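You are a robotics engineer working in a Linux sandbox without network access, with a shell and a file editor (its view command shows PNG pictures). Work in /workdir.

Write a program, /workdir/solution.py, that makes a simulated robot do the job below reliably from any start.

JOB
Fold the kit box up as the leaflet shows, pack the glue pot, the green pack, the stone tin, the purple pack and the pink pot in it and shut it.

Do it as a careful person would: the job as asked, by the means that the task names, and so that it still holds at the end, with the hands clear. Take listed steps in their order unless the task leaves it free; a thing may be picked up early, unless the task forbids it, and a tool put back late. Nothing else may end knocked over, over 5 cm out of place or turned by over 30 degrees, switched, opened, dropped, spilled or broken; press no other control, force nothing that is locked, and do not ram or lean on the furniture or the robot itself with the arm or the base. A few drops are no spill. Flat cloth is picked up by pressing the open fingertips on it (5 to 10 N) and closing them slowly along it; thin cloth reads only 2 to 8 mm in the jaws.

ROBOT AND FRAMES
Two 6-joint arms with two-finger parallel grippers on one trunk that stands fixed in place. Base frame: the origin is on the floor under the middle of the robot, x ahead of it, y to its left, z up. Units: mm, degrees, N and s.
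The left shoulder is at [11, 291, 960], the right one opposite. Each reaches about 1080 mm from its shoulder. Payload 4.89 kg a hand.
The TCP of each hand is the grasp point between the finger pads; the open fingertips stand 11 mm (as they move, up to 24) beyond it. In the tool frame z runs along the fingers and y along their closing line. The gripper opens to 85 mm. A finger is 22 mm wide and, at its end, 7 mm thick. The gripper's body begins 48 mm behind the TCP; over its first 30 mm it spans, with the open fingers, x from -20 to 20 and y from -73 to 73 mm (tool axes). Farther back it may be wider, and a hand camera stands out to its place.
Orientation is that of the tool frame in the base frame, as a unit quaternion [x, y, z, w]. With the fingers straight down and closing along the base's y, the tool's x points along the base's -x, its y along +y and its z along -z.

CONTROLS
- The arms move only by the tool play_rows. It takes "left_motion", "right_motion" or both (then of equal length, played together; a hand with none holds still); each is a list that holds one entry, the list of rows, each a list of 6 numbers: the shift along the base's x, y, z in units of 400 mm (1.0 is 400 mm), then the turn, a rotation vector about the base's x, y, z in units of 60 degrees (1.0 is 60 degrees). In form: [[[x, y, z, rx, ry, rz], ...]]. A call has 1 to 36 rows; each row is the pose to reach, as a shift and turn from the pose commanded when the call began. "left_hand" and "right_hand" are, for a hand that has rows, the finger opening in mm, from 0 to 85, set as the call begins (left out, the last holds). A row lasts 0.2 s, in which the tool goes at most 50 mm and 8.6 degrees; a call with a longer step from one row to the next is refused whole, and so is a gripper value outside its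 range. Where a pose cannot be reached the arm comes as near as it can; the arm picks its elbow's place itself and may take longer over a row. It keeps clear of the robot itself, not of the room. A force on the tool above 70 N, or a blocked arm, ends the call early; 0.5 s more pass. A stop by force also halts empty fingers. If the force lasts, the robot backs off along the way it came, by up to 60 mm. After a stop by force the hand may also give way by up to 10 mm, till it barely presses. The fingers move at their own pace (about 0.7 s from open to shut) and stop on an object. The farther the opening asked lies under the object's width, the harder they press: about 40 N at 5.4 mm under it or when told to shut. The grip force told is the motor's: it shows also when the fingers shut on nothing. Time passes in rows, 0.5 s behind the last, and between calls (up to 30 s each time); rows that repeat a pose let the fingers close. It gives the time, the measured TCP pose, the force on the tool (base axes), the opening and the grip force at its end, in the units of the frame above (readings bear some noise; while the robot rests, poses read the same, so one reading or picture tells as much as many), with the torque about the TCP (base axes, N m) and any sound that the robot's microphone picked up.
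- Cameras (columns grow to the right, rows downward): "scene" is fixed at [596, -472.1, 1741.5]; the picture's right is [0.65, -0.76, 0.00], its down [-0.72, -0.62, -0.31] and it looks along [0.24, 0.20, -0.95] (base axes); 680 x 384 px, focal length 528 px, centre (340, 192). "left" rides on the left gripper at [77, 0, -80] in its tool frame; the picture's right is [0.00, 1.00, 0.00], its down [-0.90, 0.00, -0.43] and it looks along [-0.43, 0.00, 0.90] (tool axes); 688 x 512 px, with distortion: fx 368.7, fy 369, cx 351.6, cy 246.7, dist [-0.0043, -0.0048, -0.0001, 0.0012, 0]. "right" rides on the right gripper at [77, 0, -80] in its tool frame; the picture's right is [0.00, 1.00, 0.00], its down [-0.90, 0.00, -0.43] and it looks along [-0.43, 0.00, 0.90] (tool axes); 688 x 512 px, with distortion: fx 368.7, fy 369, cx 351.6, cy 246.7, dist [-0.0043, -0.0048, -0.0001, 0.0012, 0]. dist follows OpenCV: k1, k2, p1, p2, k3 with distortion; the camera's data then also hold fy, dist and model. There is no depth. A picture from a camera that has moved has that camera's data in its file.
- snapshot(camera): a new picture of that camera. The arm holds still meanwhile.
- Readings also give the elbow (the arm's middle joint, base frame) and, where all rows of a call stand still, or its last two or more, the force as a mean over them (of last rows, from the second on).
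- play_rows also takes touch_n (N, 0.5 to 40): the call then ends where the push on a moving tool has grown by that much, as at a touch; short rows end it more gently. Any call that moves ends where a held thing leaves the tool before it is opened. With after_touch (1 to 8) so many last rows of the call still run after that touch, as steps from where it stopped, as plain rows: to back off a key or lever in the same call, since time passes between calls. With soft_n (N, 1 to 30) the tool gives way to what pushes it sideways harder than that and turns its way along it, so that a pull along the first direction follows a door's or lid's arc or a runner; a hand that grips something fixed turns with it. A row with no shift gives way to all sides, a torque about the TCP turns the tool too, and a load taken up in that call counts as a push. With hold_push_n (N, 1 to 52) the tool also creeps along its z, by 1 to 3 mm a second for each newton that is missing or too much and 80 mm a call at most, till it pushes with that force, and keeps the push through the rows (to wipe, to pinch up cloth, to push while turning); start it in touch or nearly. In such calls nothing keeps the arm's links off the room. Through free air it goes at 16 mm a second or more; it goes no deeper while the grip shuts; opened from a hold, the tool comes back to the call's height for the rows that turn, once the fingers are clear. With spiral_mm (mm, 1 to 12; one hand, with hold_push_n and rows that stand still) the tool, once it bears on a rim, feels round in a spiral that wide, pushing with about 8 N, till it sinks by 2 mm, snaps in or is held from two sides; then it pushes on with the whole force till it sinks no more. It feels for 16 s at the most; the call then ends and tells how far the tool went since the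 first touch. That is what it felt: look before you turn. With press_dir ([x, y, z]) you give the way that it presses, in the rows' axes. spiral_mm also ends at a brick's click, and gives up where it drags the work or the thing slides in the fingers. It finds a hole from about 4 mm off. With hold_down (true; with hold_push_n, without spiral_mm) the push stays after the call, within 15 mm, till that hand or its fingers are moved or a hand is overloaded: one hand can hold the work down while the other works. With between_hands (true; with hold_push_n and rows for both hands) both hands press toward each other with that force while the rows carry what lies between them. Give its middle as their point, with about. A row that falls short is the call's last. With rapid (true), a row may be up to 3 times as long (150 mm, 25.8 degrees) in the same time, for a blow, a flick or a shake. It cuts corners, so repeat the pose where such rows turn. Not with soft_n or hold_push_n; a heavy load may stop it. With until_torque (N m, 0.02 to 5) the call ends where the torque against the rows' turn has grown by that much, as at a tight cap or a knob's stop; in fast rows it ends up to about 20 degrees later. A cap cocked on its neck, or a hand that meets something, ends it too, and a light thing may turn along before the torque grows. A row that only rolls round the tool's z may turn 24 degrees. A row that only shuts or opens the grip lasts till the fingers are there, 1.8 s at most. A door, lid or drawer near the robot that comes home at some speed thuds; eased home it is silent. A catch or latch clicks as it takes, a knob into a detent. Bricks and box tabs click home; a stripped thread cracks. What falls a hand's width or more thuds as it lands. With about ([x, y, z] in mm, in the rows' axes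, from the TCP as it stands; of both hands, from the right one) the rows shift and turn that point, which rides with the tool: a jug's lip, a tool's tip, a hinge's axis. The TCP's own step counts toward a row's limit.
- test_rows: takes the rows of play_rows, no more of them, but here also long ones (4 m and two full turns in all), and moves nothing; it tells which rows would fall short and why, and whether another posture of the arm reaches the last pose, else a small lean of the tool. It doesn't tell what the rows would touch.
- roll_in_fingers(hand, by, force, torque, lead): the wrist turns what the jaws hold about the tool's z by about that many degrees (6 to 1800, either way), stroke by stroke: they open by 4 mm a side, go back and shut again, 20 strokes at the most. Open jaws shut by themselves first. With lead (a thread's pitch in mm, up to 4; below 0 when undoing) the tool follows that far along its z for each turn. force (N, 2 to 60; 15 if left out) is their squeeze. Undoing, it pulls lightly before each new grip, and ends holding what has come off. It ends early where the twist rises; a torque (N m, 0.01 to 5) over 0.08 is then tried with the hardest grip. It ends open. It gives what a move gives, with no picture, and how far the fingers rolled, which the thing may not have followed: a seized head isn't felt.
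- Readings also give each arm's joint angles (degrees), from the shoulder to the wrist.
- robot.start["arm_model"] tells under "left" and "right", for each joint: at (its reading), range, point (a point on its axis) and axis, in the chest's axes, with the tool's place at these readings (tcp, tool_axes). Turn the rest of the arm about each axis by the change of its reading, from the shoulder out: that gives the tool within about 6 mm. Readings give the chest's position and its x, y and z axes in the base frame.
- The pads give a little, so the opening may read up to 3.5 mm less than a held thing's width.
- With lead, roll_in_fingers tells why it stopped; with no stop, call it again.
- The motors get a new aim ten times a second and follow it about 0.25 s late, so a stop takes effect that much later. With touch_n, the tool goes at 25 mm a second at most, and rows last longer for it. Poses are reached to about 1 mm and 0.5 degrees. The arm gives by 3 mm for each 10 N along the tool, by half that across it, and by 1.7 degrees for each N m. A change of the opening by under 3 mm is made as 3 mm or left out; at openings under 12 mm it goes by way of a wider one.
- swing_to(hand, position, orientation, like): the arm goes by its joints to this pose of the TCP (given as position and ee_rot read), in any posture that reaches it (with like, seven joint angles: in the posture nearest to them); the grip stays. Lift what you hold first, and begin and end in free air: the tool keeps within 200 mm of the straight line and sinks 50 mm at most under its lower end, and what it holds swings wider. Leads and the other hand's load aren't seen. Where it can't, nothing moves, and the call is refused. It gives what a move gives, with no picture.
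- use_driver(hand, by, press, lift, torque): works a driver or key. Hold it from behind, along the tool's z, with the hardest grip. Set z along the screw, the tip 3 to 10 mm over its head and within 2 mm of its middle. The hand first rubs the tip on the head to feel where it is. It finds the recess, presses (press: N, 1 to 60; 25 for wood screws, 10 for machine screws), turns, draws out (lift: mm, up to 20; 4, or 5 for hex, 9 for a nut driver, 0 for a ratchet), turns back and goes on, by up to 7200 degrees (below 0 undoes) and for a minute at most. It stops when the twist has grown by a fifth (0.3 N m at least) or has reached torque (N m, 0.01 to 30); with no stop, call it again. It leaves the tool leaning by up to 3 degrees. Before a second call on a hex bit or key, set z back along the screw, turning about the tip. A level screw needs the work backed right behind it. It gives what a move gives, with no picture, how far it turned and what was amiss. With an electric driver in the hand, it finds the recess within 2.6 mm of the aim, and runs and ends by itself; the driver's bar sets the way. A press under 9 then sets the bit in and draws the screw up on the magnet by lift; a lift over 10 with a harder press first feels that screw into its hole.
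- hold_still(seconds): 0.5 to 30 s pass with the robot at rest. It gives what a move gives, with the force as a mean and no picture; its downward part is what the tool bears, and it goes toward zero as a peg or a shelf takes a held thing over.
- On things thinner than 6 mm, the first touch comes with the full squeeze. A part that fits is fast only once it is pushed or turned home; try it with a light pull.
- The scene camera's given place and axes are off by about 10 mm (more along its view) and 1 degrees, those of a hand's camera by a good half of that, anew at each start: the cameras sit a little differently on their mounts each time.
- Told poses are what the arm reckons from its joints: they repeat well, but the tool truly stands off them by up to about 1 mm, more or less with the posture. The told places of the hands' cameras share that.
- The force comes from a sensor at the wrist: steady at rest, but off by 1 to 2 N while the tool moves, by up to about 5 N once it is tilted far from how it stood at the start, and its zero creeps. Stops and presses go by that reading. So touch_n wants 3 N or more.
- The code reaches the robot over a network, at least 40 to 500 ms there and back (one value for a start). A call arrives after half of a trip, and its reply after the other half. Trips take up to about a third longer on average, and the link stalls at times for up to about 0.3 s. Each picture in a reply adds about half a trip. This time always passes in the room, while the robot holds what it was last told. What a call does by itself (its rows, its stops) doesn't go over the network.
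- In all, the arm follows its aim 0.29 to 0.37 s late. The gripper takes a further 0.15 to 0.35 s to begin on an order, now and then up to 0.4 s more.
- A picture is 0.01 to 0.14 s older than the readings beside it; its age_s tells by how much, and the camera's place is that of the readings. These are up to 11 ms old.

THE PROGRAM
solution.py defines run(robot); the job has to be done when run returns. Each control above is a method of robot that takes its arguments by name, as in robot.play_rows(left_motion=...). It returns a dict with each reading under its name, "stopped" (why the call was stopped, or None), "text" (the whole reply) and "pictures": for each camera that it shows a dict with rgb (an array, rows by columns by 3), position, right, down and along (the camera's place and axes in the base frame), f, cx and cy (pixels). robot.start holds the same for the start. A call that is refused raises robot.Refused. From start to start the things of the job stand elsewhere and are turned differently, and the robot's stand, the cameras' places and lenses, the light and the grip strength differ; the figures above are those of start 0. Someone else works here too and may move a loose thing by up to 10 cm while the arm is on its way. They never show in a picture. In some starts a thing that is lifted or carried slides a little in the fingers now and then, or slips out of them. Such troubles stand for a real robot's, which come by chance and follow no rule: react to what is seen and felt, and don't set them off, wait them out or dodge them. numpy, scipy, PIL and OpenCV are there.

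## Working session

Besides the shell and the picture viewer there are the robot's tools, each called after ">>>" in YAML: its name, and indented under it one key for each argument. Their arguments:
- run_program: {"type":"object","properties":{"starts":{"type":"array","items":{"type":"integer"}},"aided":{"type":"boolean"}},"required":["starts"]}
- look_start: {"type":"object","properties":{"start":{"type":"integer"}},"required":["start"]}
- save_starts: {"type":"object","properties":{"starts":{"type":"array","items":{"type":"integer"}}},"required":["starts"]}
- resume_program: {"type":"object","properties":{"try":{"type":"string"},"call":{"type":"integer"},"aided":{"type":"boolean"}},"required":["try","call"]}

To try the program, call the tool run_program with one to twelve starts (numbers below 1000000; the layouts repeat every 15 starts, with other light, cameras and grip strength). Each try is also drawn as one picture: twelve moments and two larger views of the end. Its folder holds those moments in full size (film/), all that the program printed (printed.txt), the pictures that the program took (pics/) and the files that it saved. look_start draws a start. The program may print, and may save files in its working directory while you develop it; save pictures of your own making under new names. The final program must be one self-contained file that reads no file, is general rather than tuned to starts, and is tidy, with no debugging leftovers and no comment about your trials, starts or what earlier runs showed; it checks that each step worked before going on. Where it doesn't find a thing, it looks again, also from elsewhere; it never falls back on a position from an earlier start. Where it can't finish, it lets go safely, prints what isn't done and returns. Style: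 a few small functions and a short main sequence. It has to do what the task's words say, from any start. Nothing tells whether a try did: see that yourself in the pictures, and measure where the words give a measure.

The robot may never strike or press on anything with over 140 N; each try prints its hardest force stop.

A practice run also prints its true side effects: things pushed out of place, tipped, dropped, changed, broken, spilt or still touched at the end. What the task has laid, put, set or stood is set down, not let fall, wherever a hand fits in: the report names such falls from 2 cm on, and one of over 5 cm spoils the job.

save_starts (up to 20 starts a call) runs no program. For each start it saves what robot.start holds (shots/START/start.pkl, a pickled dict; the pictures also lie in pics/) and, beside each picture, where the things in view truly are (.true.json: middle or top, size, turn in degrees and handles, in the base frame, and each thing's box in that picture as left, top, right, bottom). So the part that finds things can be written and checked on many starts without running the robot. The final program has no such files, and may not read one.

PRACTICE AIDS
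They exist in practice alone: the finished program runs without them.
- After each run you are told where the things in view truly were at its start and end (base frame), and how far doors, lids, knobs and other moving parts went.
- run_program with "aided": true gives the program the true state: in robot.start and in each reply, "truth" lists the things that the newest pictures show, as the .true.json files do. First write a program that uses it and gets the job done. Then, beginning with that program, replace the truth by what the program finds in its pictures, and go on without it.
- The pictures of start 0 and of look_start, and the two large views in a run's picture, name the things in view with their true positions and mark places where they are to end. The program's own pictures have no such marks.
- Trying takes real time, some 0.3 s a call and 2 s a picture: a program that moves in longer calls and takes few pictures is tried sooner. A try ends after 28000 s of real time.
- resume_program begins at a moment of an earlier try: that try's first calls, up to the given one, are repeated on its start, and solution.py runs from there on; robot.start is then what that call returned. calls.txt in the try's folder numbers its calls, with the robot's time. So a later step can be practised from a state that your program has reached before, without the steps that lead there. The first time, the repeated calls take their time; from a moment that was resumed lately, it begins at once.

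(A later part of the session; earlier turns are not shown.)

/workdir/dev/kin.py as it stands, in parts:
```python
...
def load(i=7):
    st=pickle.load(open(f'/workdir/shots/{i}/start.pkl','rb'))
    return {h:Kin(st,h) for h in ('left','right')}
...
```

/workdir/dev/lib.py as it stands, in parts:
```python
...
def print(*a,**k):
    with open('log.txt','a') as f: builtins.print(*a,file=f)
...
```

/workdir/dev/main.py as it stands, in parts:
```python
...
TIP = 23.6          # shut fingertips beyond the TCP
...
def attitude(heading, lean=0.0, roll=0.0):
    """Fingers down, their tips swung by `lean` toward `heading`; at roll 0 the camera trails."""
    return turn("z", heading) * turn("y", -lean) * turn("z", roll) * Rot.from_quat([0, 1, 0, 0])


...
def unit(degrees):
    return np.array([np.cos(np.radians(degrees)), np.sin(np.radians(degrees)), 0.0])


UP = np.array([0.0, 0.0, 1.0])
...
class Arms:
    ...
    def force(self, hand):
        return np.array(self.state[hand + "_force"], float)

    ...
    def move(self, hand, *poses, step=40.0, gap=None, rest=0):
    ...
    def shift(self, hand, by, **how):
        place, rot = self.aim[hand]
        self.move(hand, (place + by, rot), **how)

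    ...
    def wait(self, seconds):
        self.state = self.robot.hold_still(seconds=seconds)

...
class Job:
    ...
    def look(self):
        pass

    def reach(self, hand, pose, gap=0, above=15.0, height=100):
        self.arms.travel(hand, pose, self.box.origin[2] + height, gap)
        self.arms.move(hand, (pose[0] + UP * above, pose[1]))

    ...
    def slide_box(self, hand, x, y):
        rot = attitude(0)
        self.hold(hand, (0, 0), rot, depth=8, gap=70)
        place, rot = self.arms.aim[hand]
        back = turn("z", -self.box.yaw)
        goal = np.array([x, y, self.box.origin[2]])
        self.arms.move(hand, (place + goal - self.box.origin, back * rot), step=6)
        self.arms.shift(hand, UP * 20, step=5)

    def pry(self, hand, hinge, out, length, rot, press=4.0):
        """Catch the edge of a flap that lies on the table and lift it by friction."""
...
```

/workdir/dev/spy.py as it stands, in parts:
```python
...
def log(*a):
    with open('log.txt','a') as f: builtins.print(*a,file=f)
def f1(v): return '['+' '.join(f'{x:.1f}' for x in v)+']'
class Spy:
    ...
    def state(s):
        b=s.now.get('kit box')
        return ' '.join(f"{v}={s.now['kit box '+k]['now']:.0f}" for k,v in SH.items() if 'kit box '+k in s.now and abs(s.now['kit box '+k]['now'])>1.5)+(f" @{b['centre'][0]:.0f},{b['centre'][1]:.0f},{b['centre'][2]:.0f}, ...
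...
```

View /workdir/start0/pics/000_scene.png

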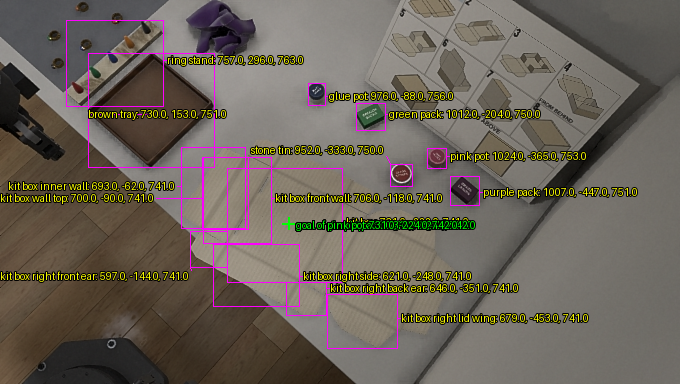

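```bash
cd /workdir && ls runs/014_start7 runs/013_start7 runs/013_start7/film; python3 -c "
import json
t=json.load(open('shots/7/pics/000_scene.true.json'))
for x in (t if isinstance(t,list) else t.get('things',t)): print(x)
" | cut -c1-420
```

```text
runs/013_start7:
calls.txt
film
film.png
log.txt
pics
printed.txt
solution.py

runs/013_start7/film:
00_45s.png
01_48s.png
02_65s.png
03_70s.png
04_78s.png
05_88s.png
06_116s.png
07_124s.png
08_154s.png
09_192s.png
10_233s.png
11_233s.png

runs/014_start7:
calls.txt
film
film.png
log.txt
pics
printed.txt
solution.py
{'name': 'kit box', 'centre': [762.0, -203.0, 741.0], 'size': [172.0, 161.0, 2.0], 'yaw': 178.0, 'tilt': 0, 'foot_top_z': [740.0, 742.0], 'box': [272, 201, 380, 304]}
{'name': 'glue pot', 'centre': [957.0, -94.0, 756.0], 'size': [34.0, 34.0, 33.0], 'yaw': -161.0, 'tilt': 0, 'foot_top_z': [740.0, 773.0], 'box': [204, 259, 225, 279]}
{'name': 'kit box inside', 'top': [762.0, -204.0, 742.0], 'size': [146.0, 126.0], 'yaw': 178.0}
{'name': 'green pack', 'centre': [986.0, -201.0, 750.0], 'size': [48.0, 34.0, 20.0], 'yaw': -113.0, 'tilt': 0, 'foot_top_z': [740.0, 760.0], 'box': [208, 201, 237, 231]}
{'name': 'stone tin', 'centre': [951.0, -314.0, 750.0], 'size': [42.0, 42.0, 20.0], 'yaw': 17.0, 'tilt': 0, 'foot_top_z': [740.0, 760.0], 'box': [248, 162, 269, 183]}
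{'name': 'purple pack', 'centre': [934.0, -426.0, 751.0], 'size': [44.0, 32.0, 22.0], 'yaw': 91.0, 'tilt': 0, 'foot_top_z': [740.0, 762.0], 'box': [274, 116, 296, 142]}
{'name': 'pink pot', 'centre': [998.0, -401.0, 753.0], 'size': [34.0, 34.0, 26.0], 'yaw': -7.0, 'tilt': 0, 'foot_top_z': [740.0, 766.0], 'box': [245, 120, 262, 139]}
{'name': 'kit box right back ear', 'centre': [646.0, -306.0, 741.0], 'handles': [[650.0, -328.0, 741.0]], 'moves': 'turns', 'axis': [-1.0, 0.03, 0.0], 'pivot': [646.0, -277.0, 741.0], 'now': 0.0, 'shut_open': [90.0, 0.0], 'box': [381, 205, 409, 238]}
{'name': 'kit box right lid wing', 'centre': [652.0, -412.0, 741.0], 'handles': [[635.0, -424.0, 741.0]], 'moves': 'turns', 'axis': [0.03, 1.0, 0.0], 'pivot': [673.0, -410.0, 741.0], 'now': 0.0, 'shut_open': [90.0, 0.0], 'box': [388, 145, 425, 203]}
{'name': 'kit box right side', 'centre': [649.0, -199.0, 741.0], 'moves': 'turns', 'axis': [0.03, 1.0, 0.0], 'pivot': [676.0, -200.0, 741.0], 'now': -0.0, 'shut_open': [90.0, 0.0], 'box': [354, 230, 404, 312]}
{'name': 'kit box right front ear', 'centre': [653.0, -92.0, 741.0], 'handles': [[658.0, -70.0, 741.0]], 'moves': 'turns', 'axis': [1.0, -0.03, 0.0], 'pivot': [651.0, -122.0, 741.0], 'now': -0.0, 'shut_open': [90.0, 0.0], 'box': [345, 303, 378, 340]}
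{'name': 'brown tray', 'centre': [730.0, 153.0, 751.0], 'size': [184.0, 184.0, 22.0], 'yaw': -90.0, 'tilt': 0, 'foot_top_z': [740.0, 762.0], 'box': [244, 373, 282, 384]}
{'name': 'kit box inner wall', 'centre': [767.0, -38.0, 741.0], 'handles': [[768.0, -20.0, 741.0]], 'moves': 'turns', 'axis': [1.0, -0.03, 0.0], 'pivot': [766.0, -64.0, 741.0], 'now': -0.0, 'shut_open': [90.0, 0.0], 'box': [252, 301, 342, 358]}
{'name': 'kit box wall top', 'centre': [766.0, -67.0, 741.0], 'moves': 'turns', 'axis': [1.0, -0.03, 0.0], 'pivot': [766.0, -70.0, 741.0], 'now': -0.0, 'shut_open': [90.0, 0.0], 'box': [262, 299, 343, 332]}
{'name': 'kit box lid', 'centre': [755.0, -412.0, 741.0], 'moves': 'turns', 'axis': [-1.0, 0.03, 0.0], 'pivot': [757.0, -336.0, 741.0], 'now': 0.0, 'shut_open': [90.0, 0.0], 'box': [313, 119, 409, 205]}
{'name': 'kit box back wall', 'centre': [758.0, -310.0, 741.0], 'moves': 'turns', 'axis': [-1.0, 0.03, 0.0], 'pivot': [759.0, -283.0, 741.0], 'now': -0.0, 'shut_open': [90.0, 0.0], 'box': [302, 178, 388, 228]}
```

```bash
cd /workdir && python3 - <<'E'
s=open('dev/main.py').read()
s=s.replace('''        self.arms.shift(hand, UP * 20, step=5)

    def pry''','''        self.arms.shift(hand, UP * 20, step=5, gap=85)

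    def pry''')
open('dev/main.py','w').write(s)
E
```

```text
(no output)
```

>>> run_program:
  starts: [7]
  aided: true

```text
start 7: the program ran to its end; ended at 179 s after 72 calls; force stops 0; side effects: kit box is still touched; picture: runs/015_start7/film.png
truly, at the start (base frame, mm): kit box middle [762.0, -203.0, 741.0], turned 178.0 degrees; glue pot middle [957.0, -94.0, 756.0], turned -161.0 degrees; kit box inside top [762.0, -204.0, 742.0], turned 178.0 degrees; green pack middle [986.0, -201.0, 750.0], turned -113.0 degrees; stone tin middle [951.0, -314.0, 750.0], turned 17.0 degrees; purple pack middle [934.0, -426.0, 751.0], turned 91.0 degrees; pink pot middle [998.0, -401.0, 753.0], turned -7.0 degrees; kit box right back ear middle [646.0, -306.0, 741.0], turned to 0.0 degrees (shut 90.0, open 0.0); kit box right lid wing middle [652.0, -412.0, 741.0], turned to 0.0 degrees (shut 90.0, open 0.0); kit box right side middle [649.0, -199.0, 741.0], turned to -0.0 degrees (shut 90.0, open 0.0); kit box right front ear middle [653.0, -92.0, 741.0], turned to -0.0 degrees (shut 90.0, open 0.0); brown tray middle [730.0, 153.0, 751.0], turned -90.0 degrees; kit box inner wall middle [767.0, -38.0, 741.0], turned to -0.0 degrees (shut 90.0, open 0.0); kit box wall top middle [766.0, -67.0, 741.0], turned to -0.0 degrees (shut 90.0, open 0.0); kit box lid middle [755.0, -412.0, 741.0], turned to 0.0 degrees (shut 90.0, open 0.0); kit box back wall middle [758.0, -310.0, 741.0], turned to -0.0 degrees (shut 90.0, open 0.0)
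truly, at the end (base frame, mm): kit box middle [697.0, -207.0, 741.0], turned -180.0 degrees; glue pot middle [957.0, -94.0, 756.0], turned -161.0 degrees; kit box inside top [697.0, -209.0, 742.0], turned -180.0 degrees; green pack middle [986.0, -201.0, 750.0], turned -113.0 degrees; stone tin middle [951.0, -314.0, 750.0], turned 17.0 degrees; purple pack middle [934.0, -426.0, 751.0], turned 91.0 degrees; pink pot middle [998.0, -401.0, 753.0], turned -7.0 degrees; kit box back wall middle [697.0, -314.0, 741.0], turned to 0.0 degrees (shut 90.0, open 0.0); kit box front wall middle [696.0, -100.0, 741.0], turned to 0.1 degrees (shut 90.0, open 0.0); kit box wall top middle [696.0, -71.0, 741.0], turned to -0.0 degrees (shut 90.0, open 0.0); kit box right front ear middle [584.0, -101.0, 742.0], turned to 0.0 degrees (shut 90.0, open 0.0); kit box inner wall middle [696.0, -42.0, 741.0], turned to -0.0 degrees (shut 90.0, open 0.0); kit box right side middle [584.0, -208.0, 742.0], turned to 0.6 degrees (shut 90.0, open 0.0); kit box left side middle [809.0, -207.0, 741.0], turned to 0.1 degrees (shut 90.0, open 0.0); kit box right back ear middle [585.0, -314.0, 742.0], turned to 0.0 degrees (shut 90.0, open 0.0); kit box left back ear middle [810.0, -313.0, 741.0], turned to 0.0 degrees (shut 90.0, open 0.0)
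truly, parts that move: kit box right back ear turns from 90 (shut) to 0 (open) degrees: 0 at the start, 0 to 0 on the way, 0 at the end; kit box right lid wing turns from 90 (shut) to 0 (open) degrees: 0 at the start, 0 to 0 on the way, 0 at the end; kit box right side turns from 90 (shut) to 0 (open) degrees: -0 at the start, -0 to 0.6 on the way, 0.6 at the end; kit box right front ear turns from 90 (shut) to 0 (open) degrees: -0 at the start, -0 to -0 on the way, 0 at the end; kit box inner wall turns from 90 (shut) to 0 (open) degrees: -0 at the start, -0 to -0 on the way, -0 at the end; kit box wall top turns from 90 (shut) to 0 (open) degrees: -0 at the start, -0 to -0 on the way, -0 at the end; kit box lid turns from 90 (shut) to 0 (open) degrees: 0 at the start, 0 to 0 on the way, -0 at the end; kit box back wall turns from 90 (shut) to 0 (open) degrees: -0 at the start, -0 to -0 on the way, 0 at the end
```

```bash
cd /workdir && cat runs/015_start7/log.txt | cut -c1-220
```

```text
look [761.9 -203.1 -2.1]  @762,-203,741,-2,t0
2 3s R[761.5 -203.1 839.8] F[0.5 -0.1 0.0] g70   |  @762,-203,741,-2,t0
3 4s R[761.9 -203.2 773.0] F[0.4 -0.6 -0.6] g70   | 
4 6s R[761.9 -203.4 758.1] F[0.4 -0.2 0.6] g70   | 
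5 7s R[761.8 -203.4 757.2] F[1.2 0.5 14.3] g71   | 
6 10s R[697.3 -210.5 755.7] F[5.5 0.7 12.4] g71   |  @700,-208,741,1,t0
7 12s R[694.6 -210.8 770.0] F[0.3 -0.5 -0.4] g85   |  @699,-208,741,1,t0
8 13s R[694.4 -210.4 775.1] F[-0.2 -0.4 -0.5] g85   | 
9 15s R[559.5 -380.5 939.9] F[0.6 -0.6 -0.4] g85   | 
look [699.0 -208.6 0.8]  @699,-208,741,1,t0
11 20s L[698.3 -166.9 840.7] F[0.1 -0.3 -0.5] g0   | 
12 21s L[698.0 -167.0 782.9] F[-0.9 0.5 0.8] g0   | 
13 22s L[698.1 -166.9 768.8] F[-0.2 -0.1 1.8] g0   | 
14 24s L[697.5 -166.6 768.2] F[1.8 -6.4 27.2] g0   | 
look [699.0 -208.5 0.9]  @699,-208,741,1,t0
16 27s R[542.2 -240.7 784.1] F[0.0 -1.1 -0.2] g0   | 
17 28s R[541.8 -241.0 798.8] F[0.3 0.1 -0.3] g0   | 
18 30s R[544.8 -241.2 753.9] F[0.5 -0.6 0.4] g0   | 
19 36s R[634.5 -239.4 791.6] F[0.5 -0.7 0.3] g0   | 
20 43s L[697.3 -166.2 768.2] F[1.4 -5.4 27.7] g0 R[634.4 -239.5 791.7] F[0.4 -0.5 0.2] g0   | 
21 45s R[575.8 -240.1 799.6] F[0.7 -0.1 0.1] g0   | 
22 48s R[852.0 -186.3 840.4] F[0.6 0.3 -0.6] g0  ARMS-1 | 
23 49s R[852.0 -186.0 778.9] F[0.2 -0.1 0.4] g0   | 
24 51s R[852.1 -186.1 764.2] F[0.5 -0.3 0.1] g0   | 
25 53s R[847.1 -186.8 764.8] F[11.6 1.1 -0.3] g0   |  @698,-208,741,1,t0
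26 58s R[834.6 -186.7 789.7] F[-0.1 -0.6 -0.4] g0   |  @697,-207,741,0,t0
27 59s R[855.6 -186.6 784.7] F[0.3 -0.3 -0.8] g0   | 
look [697.0 -207.5 0.5]  @697,-207,741,0,t0
29 60s R[854.0 -246.3 783.1] F[0.3 0.1 -0.4] g0   | 
30 61s R[854.3 -246.0 798.6] F[-0.3 0.0 -1.2] g0   | 
31 63s R[851.4 -246.2 767.3] F[-0.1 0.3 0.3] g0   | 
32 68s R[761.9 -247.4 791.4] F[-0.1 -0.3 -0.2] g0   | 
33 76s L[696.3 -165.2 768.0] F[-2.3 -1.1 28.7] g0 R[761.9 -247.4 791.4] F[-0.1 -0.5 -0.2] g0   | 
34 78s R[820.9 -246.1 798.8] F[-0.4 0.0 0.0] g0   | 
look [697.2 -207.3 0.5]  @697,-207,741,0,t0
36 80s R[809.4 -319.5 840.0] F[0.1 0.1 0.0] g0   | 
37 81s R[809.5 -319.7 830.3] F[0.1 0.1 -0.6] g0   | 
38 82s R[810.3 -320.1 786.0] F[0.1 0.1 0.4] g0   | 
39 88s R[747.2 -257.9 785.5] F[-0.2 0.2 -0.6] g0   | 
40 95s L[696.5 -165.2 768.0] F[-2.0 -1.0 28.7] g0 R[747.3 -258.0 785.7] F[-0.4 0.3 -0.5] g0   | 
41 97s R[748.6 -312.6 785.7] F[-0.1 -0.2 -0.1] g0   | 
42 99s R[748.9 -312.3 835.2] F[-0.2 0.0 -0.8] g0   | 
43 101s R[586.2 -322.6 839.7] F[0.4 -0.1 -0.7] g0   | 
44 102s R[586.2 -321.8 830.5] F[0.2 0.3 -0.2] g0   | 
45 103s R[586.3 -321.7 786.0] F[0.5 0.0 -0.1] g0   | 
46 109s R[647.7 -259.4 785.0] F[-0.1 0.2 -1.0] g0   | 
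47 116s L[696.6 -165.1 768.0] F[-1.9 -1.1 29.1] g0 R[647.6 -259.4 785.5] F[0.2 -0.1 -0.3] g0   | 
48 118s R[647.5 -313.0 785.9] F[0.0 0.3 -0.9] g0   | 
49 120s R[646.9 -313.4 835.1] F[0.5 -0.5 -0.7] g0   | 
50 121s L[696.4 -164.6 772.1] F[-0.7 -0.5 -0.2] g0   | 
51 125s L[560.1 110.3 939.6] F[-0.2 -0.3 0.1] g0   | 
look [697.1 -206.8 0.4]  @697,-207,741,0,t0
53 129s R[697.5 -252.0 839.6] F[1.4 2.2 -0.1] g0   | 
54 130s R[696.8 -252.5 783.5] F[0.7 1.3 0.9] g0   | 
55 132s R[696.9 -252.3 768.6] F[0.7 1.4 0.7] g0   | 
56 134s R[696.6 -252.4 767.8] F[3.7 5.0 33.4] g0   | 
look [697.2 -206.8 0.3]  @697,-207,741,0,t0
58 137s L[810.1 -90.1 839.9] F[-0.4 -0.5 0.1] g0   | 
59 139s L[810.3 -90.2 830.7] F[-0.1 -0.1 -0.2] g0   | 
60 141s L[810.2 -90.7 785.6] F[-0.3 0.2 0.1] g0   | 
61 146s L[745.8 -151.6 785.3] F[-1.1 0.4 0.4] g0   | 
62 154s L[745.8 -151.3 785.1] F[-1.0 0.2 0.5] g0 R[696.3 -252.6 767.8] F[3.2 4.8 34.0] g0   | 
63 156s L[746.5 -100.2 785.7] F[-0.8 0.0 0.1] g0   | 
64 158s L[746.8 -100.1 834.6] F[-0.2 0.1 -0.3] g0   | 
65 159s L[582.9 -91.3 839.7] F[-0.2 0.2 0.1] g0   | 
66 160s L[582.4 -91.5 830.9] F[-0.2 0.4 0.0] g0   | 
67 162s L[582.5 -91.7 785.1] F[-0.1 0.2 0.2] g0   | 
68 167s L[648.3 -151.6 785.5] F[-0.7 0.6 -0.1] g0   | 
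69 175s L[648.4 -151.6 785.4] F[-0.3 0.6 -0.2] g0 R[696.1 -252.8 767.8] F[2.7 4.3 34.3] g0   | 
70 177s L[646.8 -100.7 785.4] F[-0.1 0.2 0.5] g0   | 
71 179s L[646.2 -101.0 835.8] F[0.2 0.1 -0.3] g0   | 
look [696.8 -207.5 0.3]  @697,-207,741,0,t0
```

View /workdir/runs/015_start7/film.png

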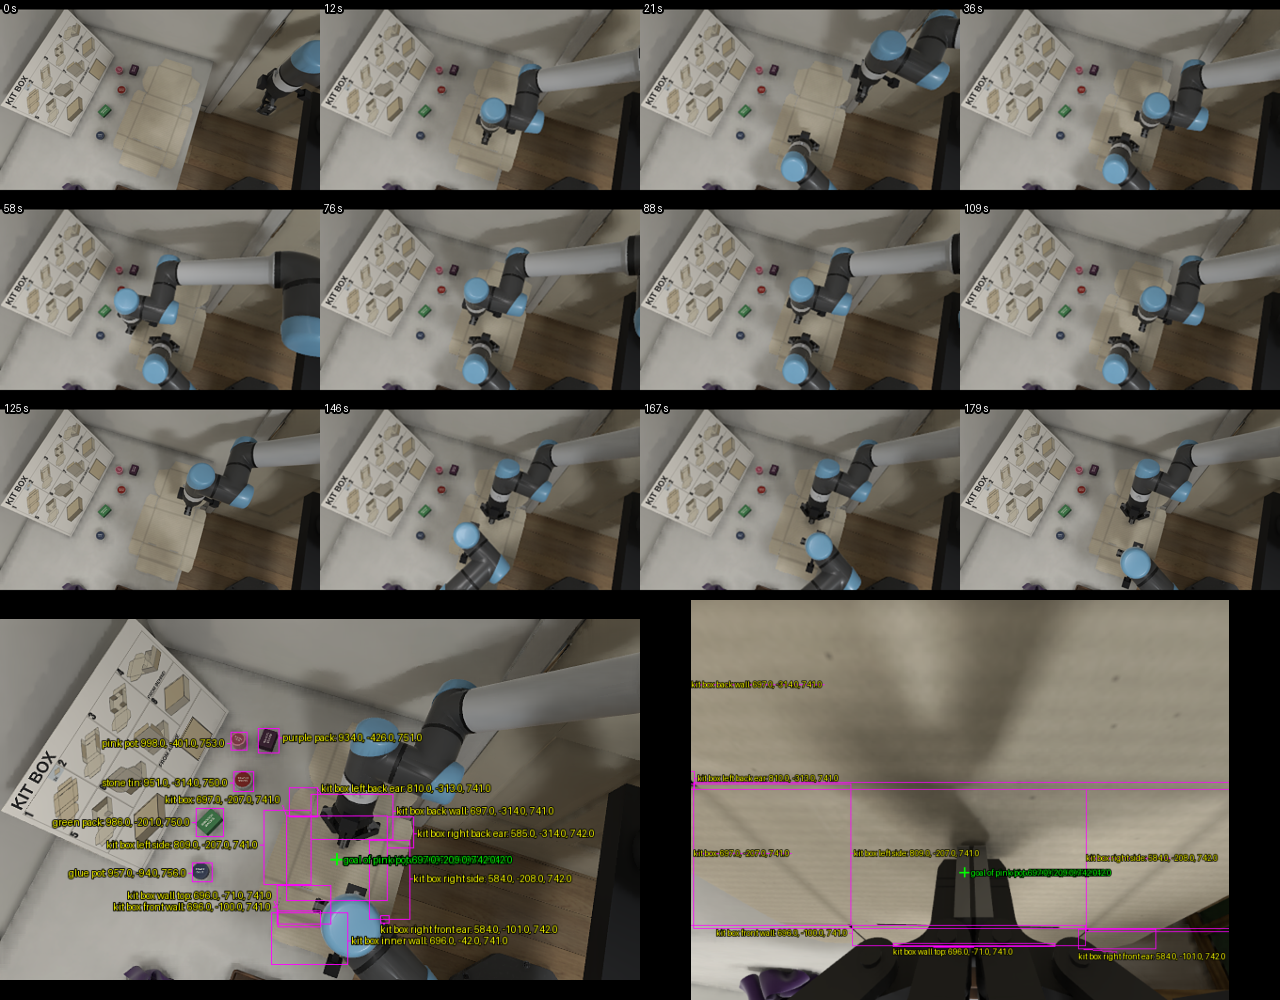

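```bash
cd /workdir && cat > solution.py <<'E'
import sys; sys.path.insert(0,'/workdir/dev')
import main, aid
from main import *
from spy import *
main.Job.look=aid.truth_look
def run(robot):
    r=Spy(robot); j=main.Job(r); A=j.arms; j.look()
    rot=attitude(-90,28)
    pose=j.box.pose([0,30,2+11*.47],rot)
    j.reach('left',pose); A.move('left',pose,step=6)
    A.state=r.play_rows(left_motion=[[[0]*6]*8],hold_push_n=35,hold_down=True,press_dir=[0,0,-1]); log(A.state['text'])
    A.wait(1)
    rot=attitude(0)
    for touch,extra,deep in ((4,2,2),(4,0,2),(4,4,2),(8,2,2),(4,2,4),(4,2,1),(8,0,2),(4,2,2)):
        j.look()
        p=j.box.pose([86+52+5,-30,-deep],rot,(11,0,TIP))
        j.reach('right',p,height=45); A.move('right',p,step=5,rest=1)
        rows=[[-k/400,0,0,0,0,0] for k in (4,8,12)]
        last=np.array([-12.,0,0])
        for a,e in ((0,extra*.7),(3,extra),(6,extra),(10,extra),(15,extra),(16,extra),(16,extra)):
            c,s,_=unit(a); d=last+[(52-e)*c-52,0,(52-e)*s]; rows.append([*(d/400),0,0,0])
        A.state=r.play_rows(right_motion=[rows],touch_n=touch,after_touch=7)
        log('TRY',touch,extra,deep,f1(A.force('right')),f1(A.force('left')),A.state['stopped']); j.look()
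        A.aim['right']=A.pose('right'); A.shift('right',np.array([14,0,5.]),step=8)
    log(A.state['text'])
E
```

```text
(no output)
```

>>> resume_program:
  try: "runs/015_start7"
  call: 9
  aided: true

```text
start 7: the program ran to its end; ended at 95 s after 62 calls; force stops 0; side effects: kit box is still touched; picture: runs/016_start7/film.png
truly, at the start (base frame, mm): kit box middle [762.0, -203.0, 741.0], turned 178.0 degrees; glue pot middle [957.0, -94.0, 756.0], turned -161.0 degrees; kit box inside top [762.0, -204.0, 742.0], turned 178.0 degrees; green pack middle [986.0, -201.0, 750.0], turned -113.0 degrees; stone tin middle [951.0, -314.0, 750.0], turned 17.0 degrees; purple pack middle [934.0, -426.0, 751.0], turned 91.0 degrees; pink pot middle [998.0, -401.0, 753.0], turned -7.0 degrees; kit box right back ear middle [646.0, -306.0, 741.0], turned to 0.0 degrees (shut 90.0, open 0.0); kit box right lid wing middle [652.0, -412.0, 741.0], turned to 0.0 degrees (shut 90.0, open 0.0); kit box right side middle [649.0, -199.0, 741.0], turned to -0.0 degrees (shut 90.0, open 0.0); kit box right front ear middle [653.0, -92.0, 741.0], turned to -0.0 degrees (shut 90.0, open 0.0); brown tray middle [730.0, 153.0, 751.0], turned -90.0 degrees; kit box inner wall middle [767.0, -38.0, 741.0], turned to -0.0 degrees (shut 90.0, open 0.0); kit box wall top middle [766.0, -67.0, 741.0], turned to -0.0 degrees (shut 90.0, open 0.0); kit box lid middle [755.0, -412.0, 741.0], turned to 0.0 degrees (shut 90.0, open 0.0); kit box back wall middle [758.0, -310.0, 741.0], turned to -0.0 degrees (shut 90.0, open 0.0)
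truly, at the end (base frame, mm): kit box middle [699.0, -209.0, 741.0], turned 180.0 degrees; glue pot middle [957.0, -94.0, 756.0], turned -161.0 degrees; kit box inside top [699.0, -211.0, 742.0], turned 180.0 degrees; green pack middle [986.0, -201.0, 750.0], turned -113.0 degrees; stone tin middle [951.0, -314.0, 750.0], turned 17.0 degrees; purple pack middle [934.0, -426.0, 751.0], turned 91.0 degrees; pink pot middle [998.0, -401.0, 753.0], turned -7.0 degrees; kit box left side middle [811.0, -210.0, 741.0], turned to 0.0 degrees (shut 90.0, open 0.0); kit box front wall middle [699.0, -102.0, 741.0], turned to 0.1 degrees (shut 90.0, open 0.0); kit box left back ear middle [811.0, -316.0, 741.0], turned to 0.0 degrees (shut 90.0, open 0.0); kit box wall top middle [699.0, -73.0, 741.0], turned to -0.0 degrees (shut 90.0, open 0.0); kit box right side middle [586.0, -209.0, 741.0], turned to 0.0 degrees (shut 90.0, open 0.0); kit box inner wall middle [699.0, -45.0, 741.0], turned to -0.0 degrees (shut 90.0, open 0.0); kit box left front ear middle [811.0, -103.0, 741.0], turned to 0.0 degrees (shut 90.0, open 0.0); kit box right front ear middle [586.0, -102.0, 741.0], turned to 0.0 degrees (shut 90.0, open 0.0); kit box back wall middle [698.0, -316.0, 741.0], turned to 0.0 degrees (shut 90.0, open 0.0)
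truly, parts that move: kit box right back ear turns from 90 (shut) to 0 (open) degrees: 0 at the start, 0 to 0 on the way, 0 at the end; kit box right lid wing turns from 90 (shut) to 0 (open) degrees: 0 at the start, 0 to 0 on the way, 0 at the end; kit box right side turns from 90 (shut) to 0 (open) degrees: -0 at the start, -0 to 0.1 on the way, 0 at the end; kit box right front ear turns from 90 (shut) to 0 (open) degrees: -0 at the start, -0 to -0 on the way, 0 at the end; kit box inner wall turns from 90 (shut) to 0 (open) degrees: -0 at the start, -0 to -0 on the way, -0 at the end; kit box wall top turns from 90 (shut) to 0 (open) degrees: -0 at the start, -0 to -0 on the way, -0 at the end; kit box lid turns from 90 (shut) to 0 (open) degrees: 0 at the start, 0 to 0 on the way, -0 at the end; kit box back wall turns from 90 (shut) to 0 (open) degrees: -0 at the start, -0 to -0 on the way, 0 at the end
```

```bash
cd /workdir && cat runs/016*/log.txt | cut -c1-260
```

```text
look [699.0 -208.6 0.8]  @699,-208,741,1,t0
2 20s L[698.5 -167.0 839.9] F[0.6 -0.2 0.7] g0   |  @699,-208,741,1,t0
3 21s L[698.3 -166.8 782.4] F[-0.7 0.4 0.3] g0   | 
4 22s L[698.6 -166.8 768.7] F[-0.9 0.0 2.8] g0   | 
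5 25s L[698.3 -166.6 768.0] F[-9.4 4.1 34.1] g0  left_still pressing with: 35  | 
time: 24.6
left_position: [698.3, -166.6, 768.0]
left_ee_rot: [0.68, 0.689, -0.173, 0.178]
left_force: [-9.4, 4.1, 34.1]
left_mean force: [-8.19, 3.89, 28.32]
left_still pressing with: 35
left_ft_torque: [0.14, 0.26, 0.04]
left_finger_gap: 0.0
left_finger_force: 30.9
left_joint angles: [26.7, 58.7, 0.0, 66.4, 139.4, 64.8, -59.4]
left_elbow: [380.9, 251.0, 1180.9]
right_position: [559.4, -379.8, 940.5]
right_ee_rot: [0.002, 1.0, -0.001, 0.0]
right_force: [0.6, -0.5, 0.1]
right_mean force: [0.72, -0.67, -0.09]
right_ft_torque: [0.07, 0.1, 0.0]
right_finger_gap: 85.1
right_finger_force: 0.1
right_joint angles: [-10.9, 6.3, 0.0, 114.4, 120.7, 90.1, -10.7]
right_elbow: [106.9, -422.1, 1382.0]
left joints allow a turn about the tool's z of: [110.0, -230.0]
chest position: [-0.7, 0.4, 959.9]
chest axes: [[1.0, 0.0, 0.001], [0.0, 1.0, -0.0003], [-0.001, 0.0003, 1.0]]
6 26s L[698.4 -166.6 768.0] F[-9.4 4.3 33.8] g0 R[559.5 -379.8 940.5] F[0.7 -0.6 0.0] g85  left_still pressing with: 35  | 
look [699.0 -208.5 0.9]  @699,-208,741,1,t0
8 31s R[853.8 -236.0 786.0] F[0.0 -0.9 -0.3] g0  left_still pressing with: 35  |  @699,-209,741,1,t0
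9 33s R[853.2 -236.3 776.2] F[-0.1 -1.2 -0.3] g0  left_still pressing with: 35  | 
10 34s R[853.8 -235.7 763.2] F[-2.1 -1.1 3.4] g0  left_still pressing with: 35  | 
11 37s R[850.2 -235.8 775.0] F[0.3 -0.2 -1.0] g0  left_still pressing with: 35 a touch in row 2; it went on from row 4:   | 
TRY 4 2 2 [0.3 -0.2 -1.0] [-7.3 4.5 34.9] None
look [699.4 -208.7 1.0]  @699,-209,741,1,t0
13 38s R[863.4 -236.1 780.0] F[0.1 -0.6 -0.6] g0  left_still pressing with: 35  |  @700,-209,741,1,t0
look [699.6 -208.7 1.0]  @700,-209,741,1,t0
15 40s R[853.4 -235.9 785.7] F[0.6 0.2 -0.3] g0  left_still pressing with: 35  | 
16 41s R[853.4 -236.3 776.8] F[0.2 -0.7 -0.2] g0  left_still pressing with: 35  | 
17 42s R[853.9 -236.0 763.4] F[-1.4 -0.6 3.4] g0  left_still pressing with: 35  | 
18 46s R[848.0 -235.8 776.2] F[0.2 -0.2 -0.7] g0  left_still pressing with: 35 a touch in row 3; it went on from row 4:   |  @699,-209,741,1,t0
TRY 4 0 2 [0.2 -0.2 -0.7] [-6.6 4.1 34.9] None
look [699.4 -208.9 0.9]  @699,-209,741,1,t0
20 47s R[861.6 -236.3 781.6] F[0.0 -0.4 0.0] g0  left_still pressing with: 35  | 
look [699.4 -208.9 0.9]  @699,-209,741,1,t0
22 48s R[853.7 -236.8 785.4] F[1.0 0.3 0.1] g0  left_still pressing with: 35  |  @700,-209,741,1,t0
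23 49s R[853.6 -236.9 776.8] F[0.9 0.0 0.2] g0  left_still pressing with: 35  | 
24 50s R[854.0 -237.0 763.2] F[-1.2 -0.4 3.5] g0  left_still pressing with: 35  | 
25 54s R[847.2 -236.8 775.1] F[11.9 -0.4 -0.7] g0  left_still pressing with: 35 a touch in row 3; it went on from row 4:   | LS=14 @699,-209,741,0,t0
TRY 4 4 2 [11.9 -0.4 -0.7] [-7.4 4.1 35.1] None
look [699.0 -209.1 0.7] LS=14 @699,-209,741,0,t0
27 55s R[857.8 -236.9 779.5] F[-0.9 -0.5 -0.2] g0  left_still pressing with: 35  |  @699,-209,741,0,t0
look [699.0 -209.1 0.7]  @699,-209,741,0,t0
29 56s R[849.8 -237.3 784.9] F[0.1 -0.6 -0.5] g0  left_still pressing with: 35  | 
30 57s R[849.9 -237.2 776.2] F[0.3 -0.3 0.0] g0  left_still pressing with: 35  | 
31 58s R[850.3 -237.4 763.3] F[-1.6 -2.1 4.8] g0  left_still pressing with: 35  | 
32 62s R[845.4 -236.7 775.0] F[0.2 -0.5 -0.8] g0  left_still pressing with: 35 a touch in row 3; it went on from row 4:   | 
TRY 8 2 2 [0.2 -0.5 -0.8] [-6.8 3.6 34.6] None
look [698.8 -209.5 0.3]  @699,-209,741,0,t0
34 63s R[859.0 -236.8 780.4] F[-0.2 0.5 -0.5] g0  left_still pressing with: 35  | 
look [698.8 -209.5 0.3]  @699,-209,741,0,t0
36 64s R[852.7 -239.3 785.3] F[0.2 0.3 0.1] g0  left_still pressing with: 35  | 
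37 65s R[852.7 -238.7 774.6] F[0.3 -0.3 0.1] g0  left_still pressing with: 35  | 
38 66s R[852.7 -239.1 763.3] F[-2.9 0.9 6.5] g0  left_still pressing with: 35  | 
39 69s R[848.9 -238.5 777.1] F[0.4 -0.5 -0.3] g0  left_still pressing with: 35 a touch in row 2; it went on from row 4:   | 
TRY 4 2 4 [0.4 -0.5 -0.3] [-6.5 3.1 34.3] None
look [699.2 -209.5 0.3]  @699,-209,741,0,t0
41 70s R[862.4 -239.0 782.1] F[0.0 0.3 0.0] g0  left_still pressing with: 35  | 
look [699.2 -209.5 0.3]  @699,-209,741,0,t0
43 72s R[853.4 -238.9 784.7] F[0.1 -0.1 0.3] g0  left_still pressing with: 35  | 
44 72s R[853.5 -239.1 777.3] F[0.1 0.1 0.0] g0  left_still pressing with: 35  | 
45 74s R[853.6 -239.1 763.0] F[-0.8 -0.1 3.2] g0  left_still pressing with: 35  | 
46 77s R[845.5 -238.8 776.1] F[0.2 0.1 -0.4] g0  left_still pressing with: 35 a touch in row 3; it went on from row 4:   | 
TRY 4 2 1 [0.2 0.1 -0.4] [-6.1 2.9 34.6] None
look [699.2 -209.5 0.3]  @699,-209,741,0,t0
48 78s R[859.1 -239.2 780.9] F[-0.3 0.3 0.0] g0  left_still pressing with: 35  | 
look [699.2 -209.5 0.3]  @699,-209,741,0,t0
50 80s R[852.7 -238.7 784.7] F[0.3 -0.3 -0.8] g0  left_still pressing with: 35  | 
51 80s R[852.8 -239.1 776.9] F[0.0 -0.2 -0.3] g0  left_still pressing with: 35  | 
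52 82s R[853.2 -239.2 763.2] F[-1.9 -0.7 3.0] g0  left_still pressing with: 35  | 
53 85s R[847.4 -238.7 775.5] F[-0.1 0.1 -0.7] g0  left_still pressing with: 35 a touch in row 3; it went on from row 4:   |  @698,-209,741,0,t0
TRY 8 0 2 [-0.1 0.1 -0.7] [-7.1 3.5 34.6] None
look [698.4 -209.3 -0.2]  @698,-209,741,0,t0
55 87s R[860.8 -239.0 780.5] F[-0.2 0.4 -0.8] g0  left_still pressing with: 35  | 
look [698.4 -209.3 -0.2]  @698,-209,741,0,t0
57 88s R[851.8 -239.9 785.5] F[-0.1 -0.2 -0.2] g0  left_still pressing with: 35  |  @699,-209,741,0,t0
58 89s R[852.3 -240.4 776.6] F[0.9 0.4 -0.6] g0  left_still pressing with: 35  | 
59 90s R[852.5 -240.4 763.5] F[1.0 -0.5 2.7] g0  left_still pressing with: 35  | 
60 94s R[844.8 -240.5 775.9] F[0.2 0.0 -0.8] g0  left_still pressing with: 35 a touch in row 3; it went on from row 4:   | 
TRY 4 2 2 [0.2 0.0 -0.8] [-6.8 3.2 34.5] None
look [698.6 -209.3 -0.2]  @699,-209,741,0,t0
62 95s R[858.8 -240.4 780.4] F[-0.3 0.3 -1.0] g0  left_still pressing with: 35  | 
time: 94.6
left_position: [699.1, -167.5, 768.1]
left_ee_rot: [0.681, 0.688, -0.173, 0.18]
left_force: [-6.4, 2.9, 34.4]
left_still pressing with: 35
left_ft_torque: [-0.01, 0.1, 0.04]
left_finger_gap: 0.0
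left_finger_force: 30.4
left_joint angles: [26.7, 58.8, 0.0, 66.5, 139.8, 64.8, -59.4]
left_elbow: [381.0, 249.8, 1180.0]
right_position: [858.8, -240.4, 780.4]
right_ee_rot: [-0.002, 1.0, 0.0, -0.002]
right_force: [-0.3, 0.3, -1.0]
right_ft_torque: [-0.05, -0.03, 0.01]
right_finger_gap: 0.0
right_finger_force: 29.8
right_joint angles: [3.3, 56.9, 0.0, 58.7, 115.4, 90.0, 3.1]
right_elbow: [415.1, -393.2, 1192.1]
right joints allow a turn about the tool's z of: [170.0, -170.0]
chest position: [-0.7, 0.4, 959.9]
chest axes: [[1.0, 0.0, 0.0009], [0.0, 1.0, -0.0003], [-0.0009, 0.0003, 1.0]]
```

```bash
cd /workdir && cat > solution.py <<'E'
import sys; sys.path.insert(0,'/workdir/dev')
import main, aid
from main import *
from spy import *
main.Job.look=aid.truth_look
def run(robot):
    r=Spy(robot); j=main.Job(r); A=j.arms; j.look()
    rot=attitude(-90,28)
    pose=j.box.pose([-20,20,2+11*.47],rot)
    j.reach('left',pose); A.move('left',pose,step=6)
    A.state=r.play_rows(left_motion=[[[0]*6]*8],hold_push_n=45,hold_down=True,press_dir=[0,0,-1])
    A.wait(1)
    rot=attitude(0)
    for touch,extra,deep in ((4,2,2),(4,3,2),(4,4,2),(4,5,2),(4,6,2),(4,2,2),(4,3,2),(4,4,2),(4,5,2),(4,6,2),(4,4,1),(4,4,4)):
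        j.look()
        p=j.box.pose([86+52+5,22,-deep],rot,(11,0,TIP))
        j.reach('right',p,height=45); A.move('right',p,step=5,rest=1)
        rows=[[-k/400,0,0,0,0,0] for k in (4,8,12)]
        last=np.array([-12.,0,0])
        for a,e in ((0,extra),(0,extra),(3,extra),(6,extra),(10,extra),(15,extra),(16,extra),(16,extra)):
            c,s,_=unit(a); d=last+[(52-e)*c-52,0,(52-e)*s]; rows.append([*(d/400),0,0,0])
        A.state=r.play_rows(right_motion=[rows],touch_n=touch,after_touch=8)
        log('TRY',touch,extra,deep,f1(A.pose('right')[0]),f1(A.force('right')),f1(A.force('left')),A.state['stopped']); j.look()
        A.aim['right']=A.pose('right'); A.shift('right',np.array([14,0,5.]),step=8)
E
```

```text
(no output)
```

>>> resume_program:
  try: "runs/015_start7"
  call: 9
  aided: true

```text
start 7: the program ran to its end; ended at 129 s after 90 calls; force stops 0; side effects: kit box is still touched; picture: runs/017_start7/film.png
truly, at the start (base frame, mm): kit box middle [762.0, -203.0, 741.0], turned 178.0 degrees; glue pot middle [957.0, -94.0, 756.0], turned -161.0 degrees; kit box inside top [762.0, -204.0, 742.0], turned 178.0 degrees; green pack middle [986.0, -201.0, 750.0], turned -113.0 degrees; stone tin middle [951.0, -314.0, 750.0], turned 17.0 degrees; purple pack middle [934.0, -426.0, 751.0], turned 91.0 degrees; pink pot middle [998.0, -401.0, 753.0], turned -7.0 degrees; kit box right back ear middle [646.0, -306.0, 741.0], turned to 0.0 degrees (shut 90.0, open 0.0); kit box right lid wing middle [652.0, -412.0, 741.0], turned to 0.0 degrees (shut 90.0, open 0.0); kit box right side middle [649.0, -199.0, 741.0], turned to -0.0 degrees (shut 90.0, open 0.0); kit box right front ear middle [653.0, -92.0, 741.0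], turned to -0.0 degrees (shut 90.0, open 0.0); brown tray middle [730.0, 153.0, 751.0], turned -90.0 degrees; kit box inner wall middle [767.0, -38.0, 741.0], turned to -0.0 degrees (shut 90.0, open 0.0); kit box wall top middle [766.0, -67.0, 741.0], turned to -0.0 degrees (shut 90.0, open 0.0); kit box lid middle [755.0, -412.0, 741.0], turned to 0.0 degrees (shut 90.0, open 0.0); kit box back wall middle [758.0, -310.0, 741.0], turned to -0.0 degrees (shut 90.0, open 0.0)
truly, at the end (base frame, mm): kit box middle [702.0, -210.0, 741.0], turned -179.0 degrees; glue pot middle [957.0, -94.0, 756.0], turned -161.0 degrees; kit box inside top [702.0, -211.0, 742.0], turned -179.0 degrees; green pack middle [986.0, -201.0, 750.0], turned -113.0 degrees; stone tin middle [951.0, -314.0, 750.0], turned 17.0 degrees; purple pack middle [934.0, -426.0, 751.0], turned 91.0 degrees; pink pot middle [998.0, -401.0, 753.0], turned -7.0 degrees; kit box left side middle [814.0, -207.0, 742.0], turned to 0.6 degrees (shut 90.0, open 0.0); kit box front wall middle [699.0, -103.0, 741.0], turned to 0.1 degrees (shut 90.0, open 0.0); kit box right side middle [589.0, -212.0, 741.0], turned to 0.0 degrees (shut 90.0, open 0.0); kit box left front ear middle [812.0, -100.0, 742.0], turned to 0.0 degrees (shut 90.0, open 0.0); kit box wall top middle [699.0, -74.0, 741.0], turned to -0.0 degrees (shut 90.0, open 0.0); kit box right front ear middle [587.0, -105.0, 741.0], turned to 0.0 degrees (shut 90.0, open 0.0); kit box inner wall middle [698.0, -45.0, 741.0], turned to -0.0 degrees (shut 90.0, open 0.0); kit box left back ear middle [816.0, -314.0, 742.0], turned to 0.0 degrees (shut 90.0, open 0.0); kit box back wall middle [704.0, -317.0, 741.0], turned to 0.0 degrees (shut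 90.0, open 0.0)
truly, parts that move: kit box right back ear turns from 90 (shut) to 0 (open) degrees: 0 at the start, 0 to 0 on the way, 0 at the end; kit box right lid wing turns from 90 (shut) to 0 (open) degrees: 0 at the start, 0 to 0 on the way, 0 at the end; kit box right side turns from 90 (shut) to 0 (open) degrees: -0 at the start, -0 to 0.1 on the way, 0 at the end; kit box right front ear turns from 90 (shut) to 0 (open) degrees: -0 at the start, -0 to -0 on the way, 0 at the end; kit box inner wall turns from 90 (shut) to 0 (open) degrees: -0 at the start, -0 to -0 on the way, -0 at the end; kit box wall top turns from 90 (shut) to 0 (open) degrees: -0 at the start, -0 to -0 on the way, -0 at the end; kit box lid turns from 90 (shut) to 0 (open) degrees: 0 at the start, 0 to 0 on the way, -0 at the end; kit box back wall turns from 90 (shut) to 0 (open) degrees: -0 at the start, -0 to -0 on the way, 0 at the end
```

```bash
cd /workdir && grep -A1 -E "TRY|ARMS" runs/017*/log.txt | grep -v "^--" | cut -c1-160
```

```text
11 38s R[848.7 -183.8 775.5] F[0.5 -0.2 -1.0] g0  left_still pressing with: 45 a touch in row 2; it went on from row 4:  ARMS23 | 
TRY 4 2 2 [848.7 -183.8 775.5] [0.5 -0.2 -1.0] [-10.6 5.4 43.4] None
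look [699.8 -208.7 1.0]  @700,-209,741,1,t0
18 46s R[848.1 -183.9 775.1] F[0.2 0.0 -0.4] g0  left_still pressing with: 45 a touch in row 2; it went on from row 4:  ARMS23 | 
TRY 4 3 2 [848.1 -183.9 775.1] [0.2 0.0 -0.4] [-9.8 4.5 43.1] None
look [700.2 -208.7 1.0]  @700,-209,741,1,t0
25 54s R[847.1 -183.6 774.6] F[0.1 -1.1 -0.4] g0  left_still pressing with: 45 a touch in row 3; it went on from row 4:  ARMS22 | 
TRY 4 4 2 [847.1 -183.6 774.6] [0.1 -1.1 -0.4] [-8.7 4.1 43.5] None
look [700.4 -209.1 1.2]  @700,-209,741,1,t0
32 63s R[848.4 -185.0 774.4] F[9.3 0.0 -2.0] g0  left_still pressing with: 45 a touch in row 3; it went on from row 4:  ARMS23 | LS=13 @701,-209,741,1,t0
TRY 4 5 2 [848.4 -185.0 774.4] [9.3 0.0 -2.0] [-8.3 3.7 43.3] None
look [700.6 -209.1 1.2] LS=13 @701,-209,741,1,t0
39 71s R[847.6 -184.1 776.8] F[18.4 1.0 1.2] g0  left_still pressing with: 45 a touch in row 3; it went on from row 4:  ARMS21 | LS=15 @701,-209,741,1,t0
TRY 4 6 2 [847.6 -184.1 776.8] [18.4 1.0 1.2] [-8.3 3.4 43.3] None
look [700.6 -209.3 1.2] LS=15 @701,-209,741,1,t0
46 79s R[845.3 -183.2 778.3] F[0.0 0.1 -0.2] g0  left_still pressing with: 45 a touch in row 2; it went on from row 4:  ARMS22 | 
TRY 4 2 2 [845.3 -183.2 778.3] [0.0 0.1 -0.2] [-7.5 3.3 44.6] None
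look [700.8 -209.5 1.0]  @701,-209,741,1,t0
53 87s R[848.3 -184.8 776.0] F[9.8 0.2 -1.4] g0  left_still pressing with: 45 a touch in row 3; it went on from row 4:  ARMS21 | LS=14 @701,-209,741,1,t0
TRY 4 3 2 [848.3 -184.8 776.0] [9.8 0.2 -1.4] [-7.9 3.0 44.9] None
look [701.0 -209.5 1.2] LS=14 @701,-209,741,1,t0
60 96s R[848.7 -184.0 776.1] F[12.5 1.0 -1.2] g0  left_still pressing with: 45 a touch in row 3; it went on from row 4:  ARMS22 | LS=15 @701,-209,741,1,t0
TRY 4 4 2 [848.7 -184.0 776.1] [12.5 1.0 -1.2] [-7.4 3.0 45.0] None
look [701.0 -209.5 1.2] LS=15 @701,-209,741,1,t0
67 104s R[843.8 -184.9 778.1] F[-0.6 0.0 -1.3] g0  left_still pressing with: 45 a touch in row 2; it went on from row 4:  ARMS23 | 
TRY 4 5 2 [843.8 -184.9 778.1] [-0.6 0.0 -1.3] [-6.2 2.4 44.1] None
look [701.4 -209.5 1.0]  @701,-209,741,1,t0
74 112s R[848.8 -184.8 775.1] F[14.0 2.2 -0.1] g0  left_still pressing with: 45 a touch in row 3; it went on from row 4:  ARMS22 | LS=13 @701,-210,741,1,t0
TRY 4 6 2 [848.8 -184.8 775.1] [14.0 2.2 -0.1] [-6.9 2.3 44.8] None
look [701.4 -209.7 1.0] LS=13 @701,-210,741,1,t0
81 120s R[845.0 -184.7 778.4] F[0.7 -0.6 -0.9] g0  left_still pressing with: 45 a touch in row 2; it went on from row 4:  ARMS22 | 
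TRY 4 4 1 [845.0 -184.7 778.4] [0.7 -0.6 -0.9] [-5.7 1.8 44.3] None
look [701.4 -209.7 1.0]  @701,-210,741,1,t0
88 128s R[849.4 -184.6 776.3] F[0.3 0.2 -0.7] g0  left_still pressing with: 45 a touch in row 2; it went on from row 4:  ARMS22 | 
TRY 4 4 4 [849.4 -184.6 776.3] [0.3 0.2 -0.7] [-5.1 1.5 44.2] None
look [701.6 -209.9 1.2]  @702,-210,741,1,t0
```

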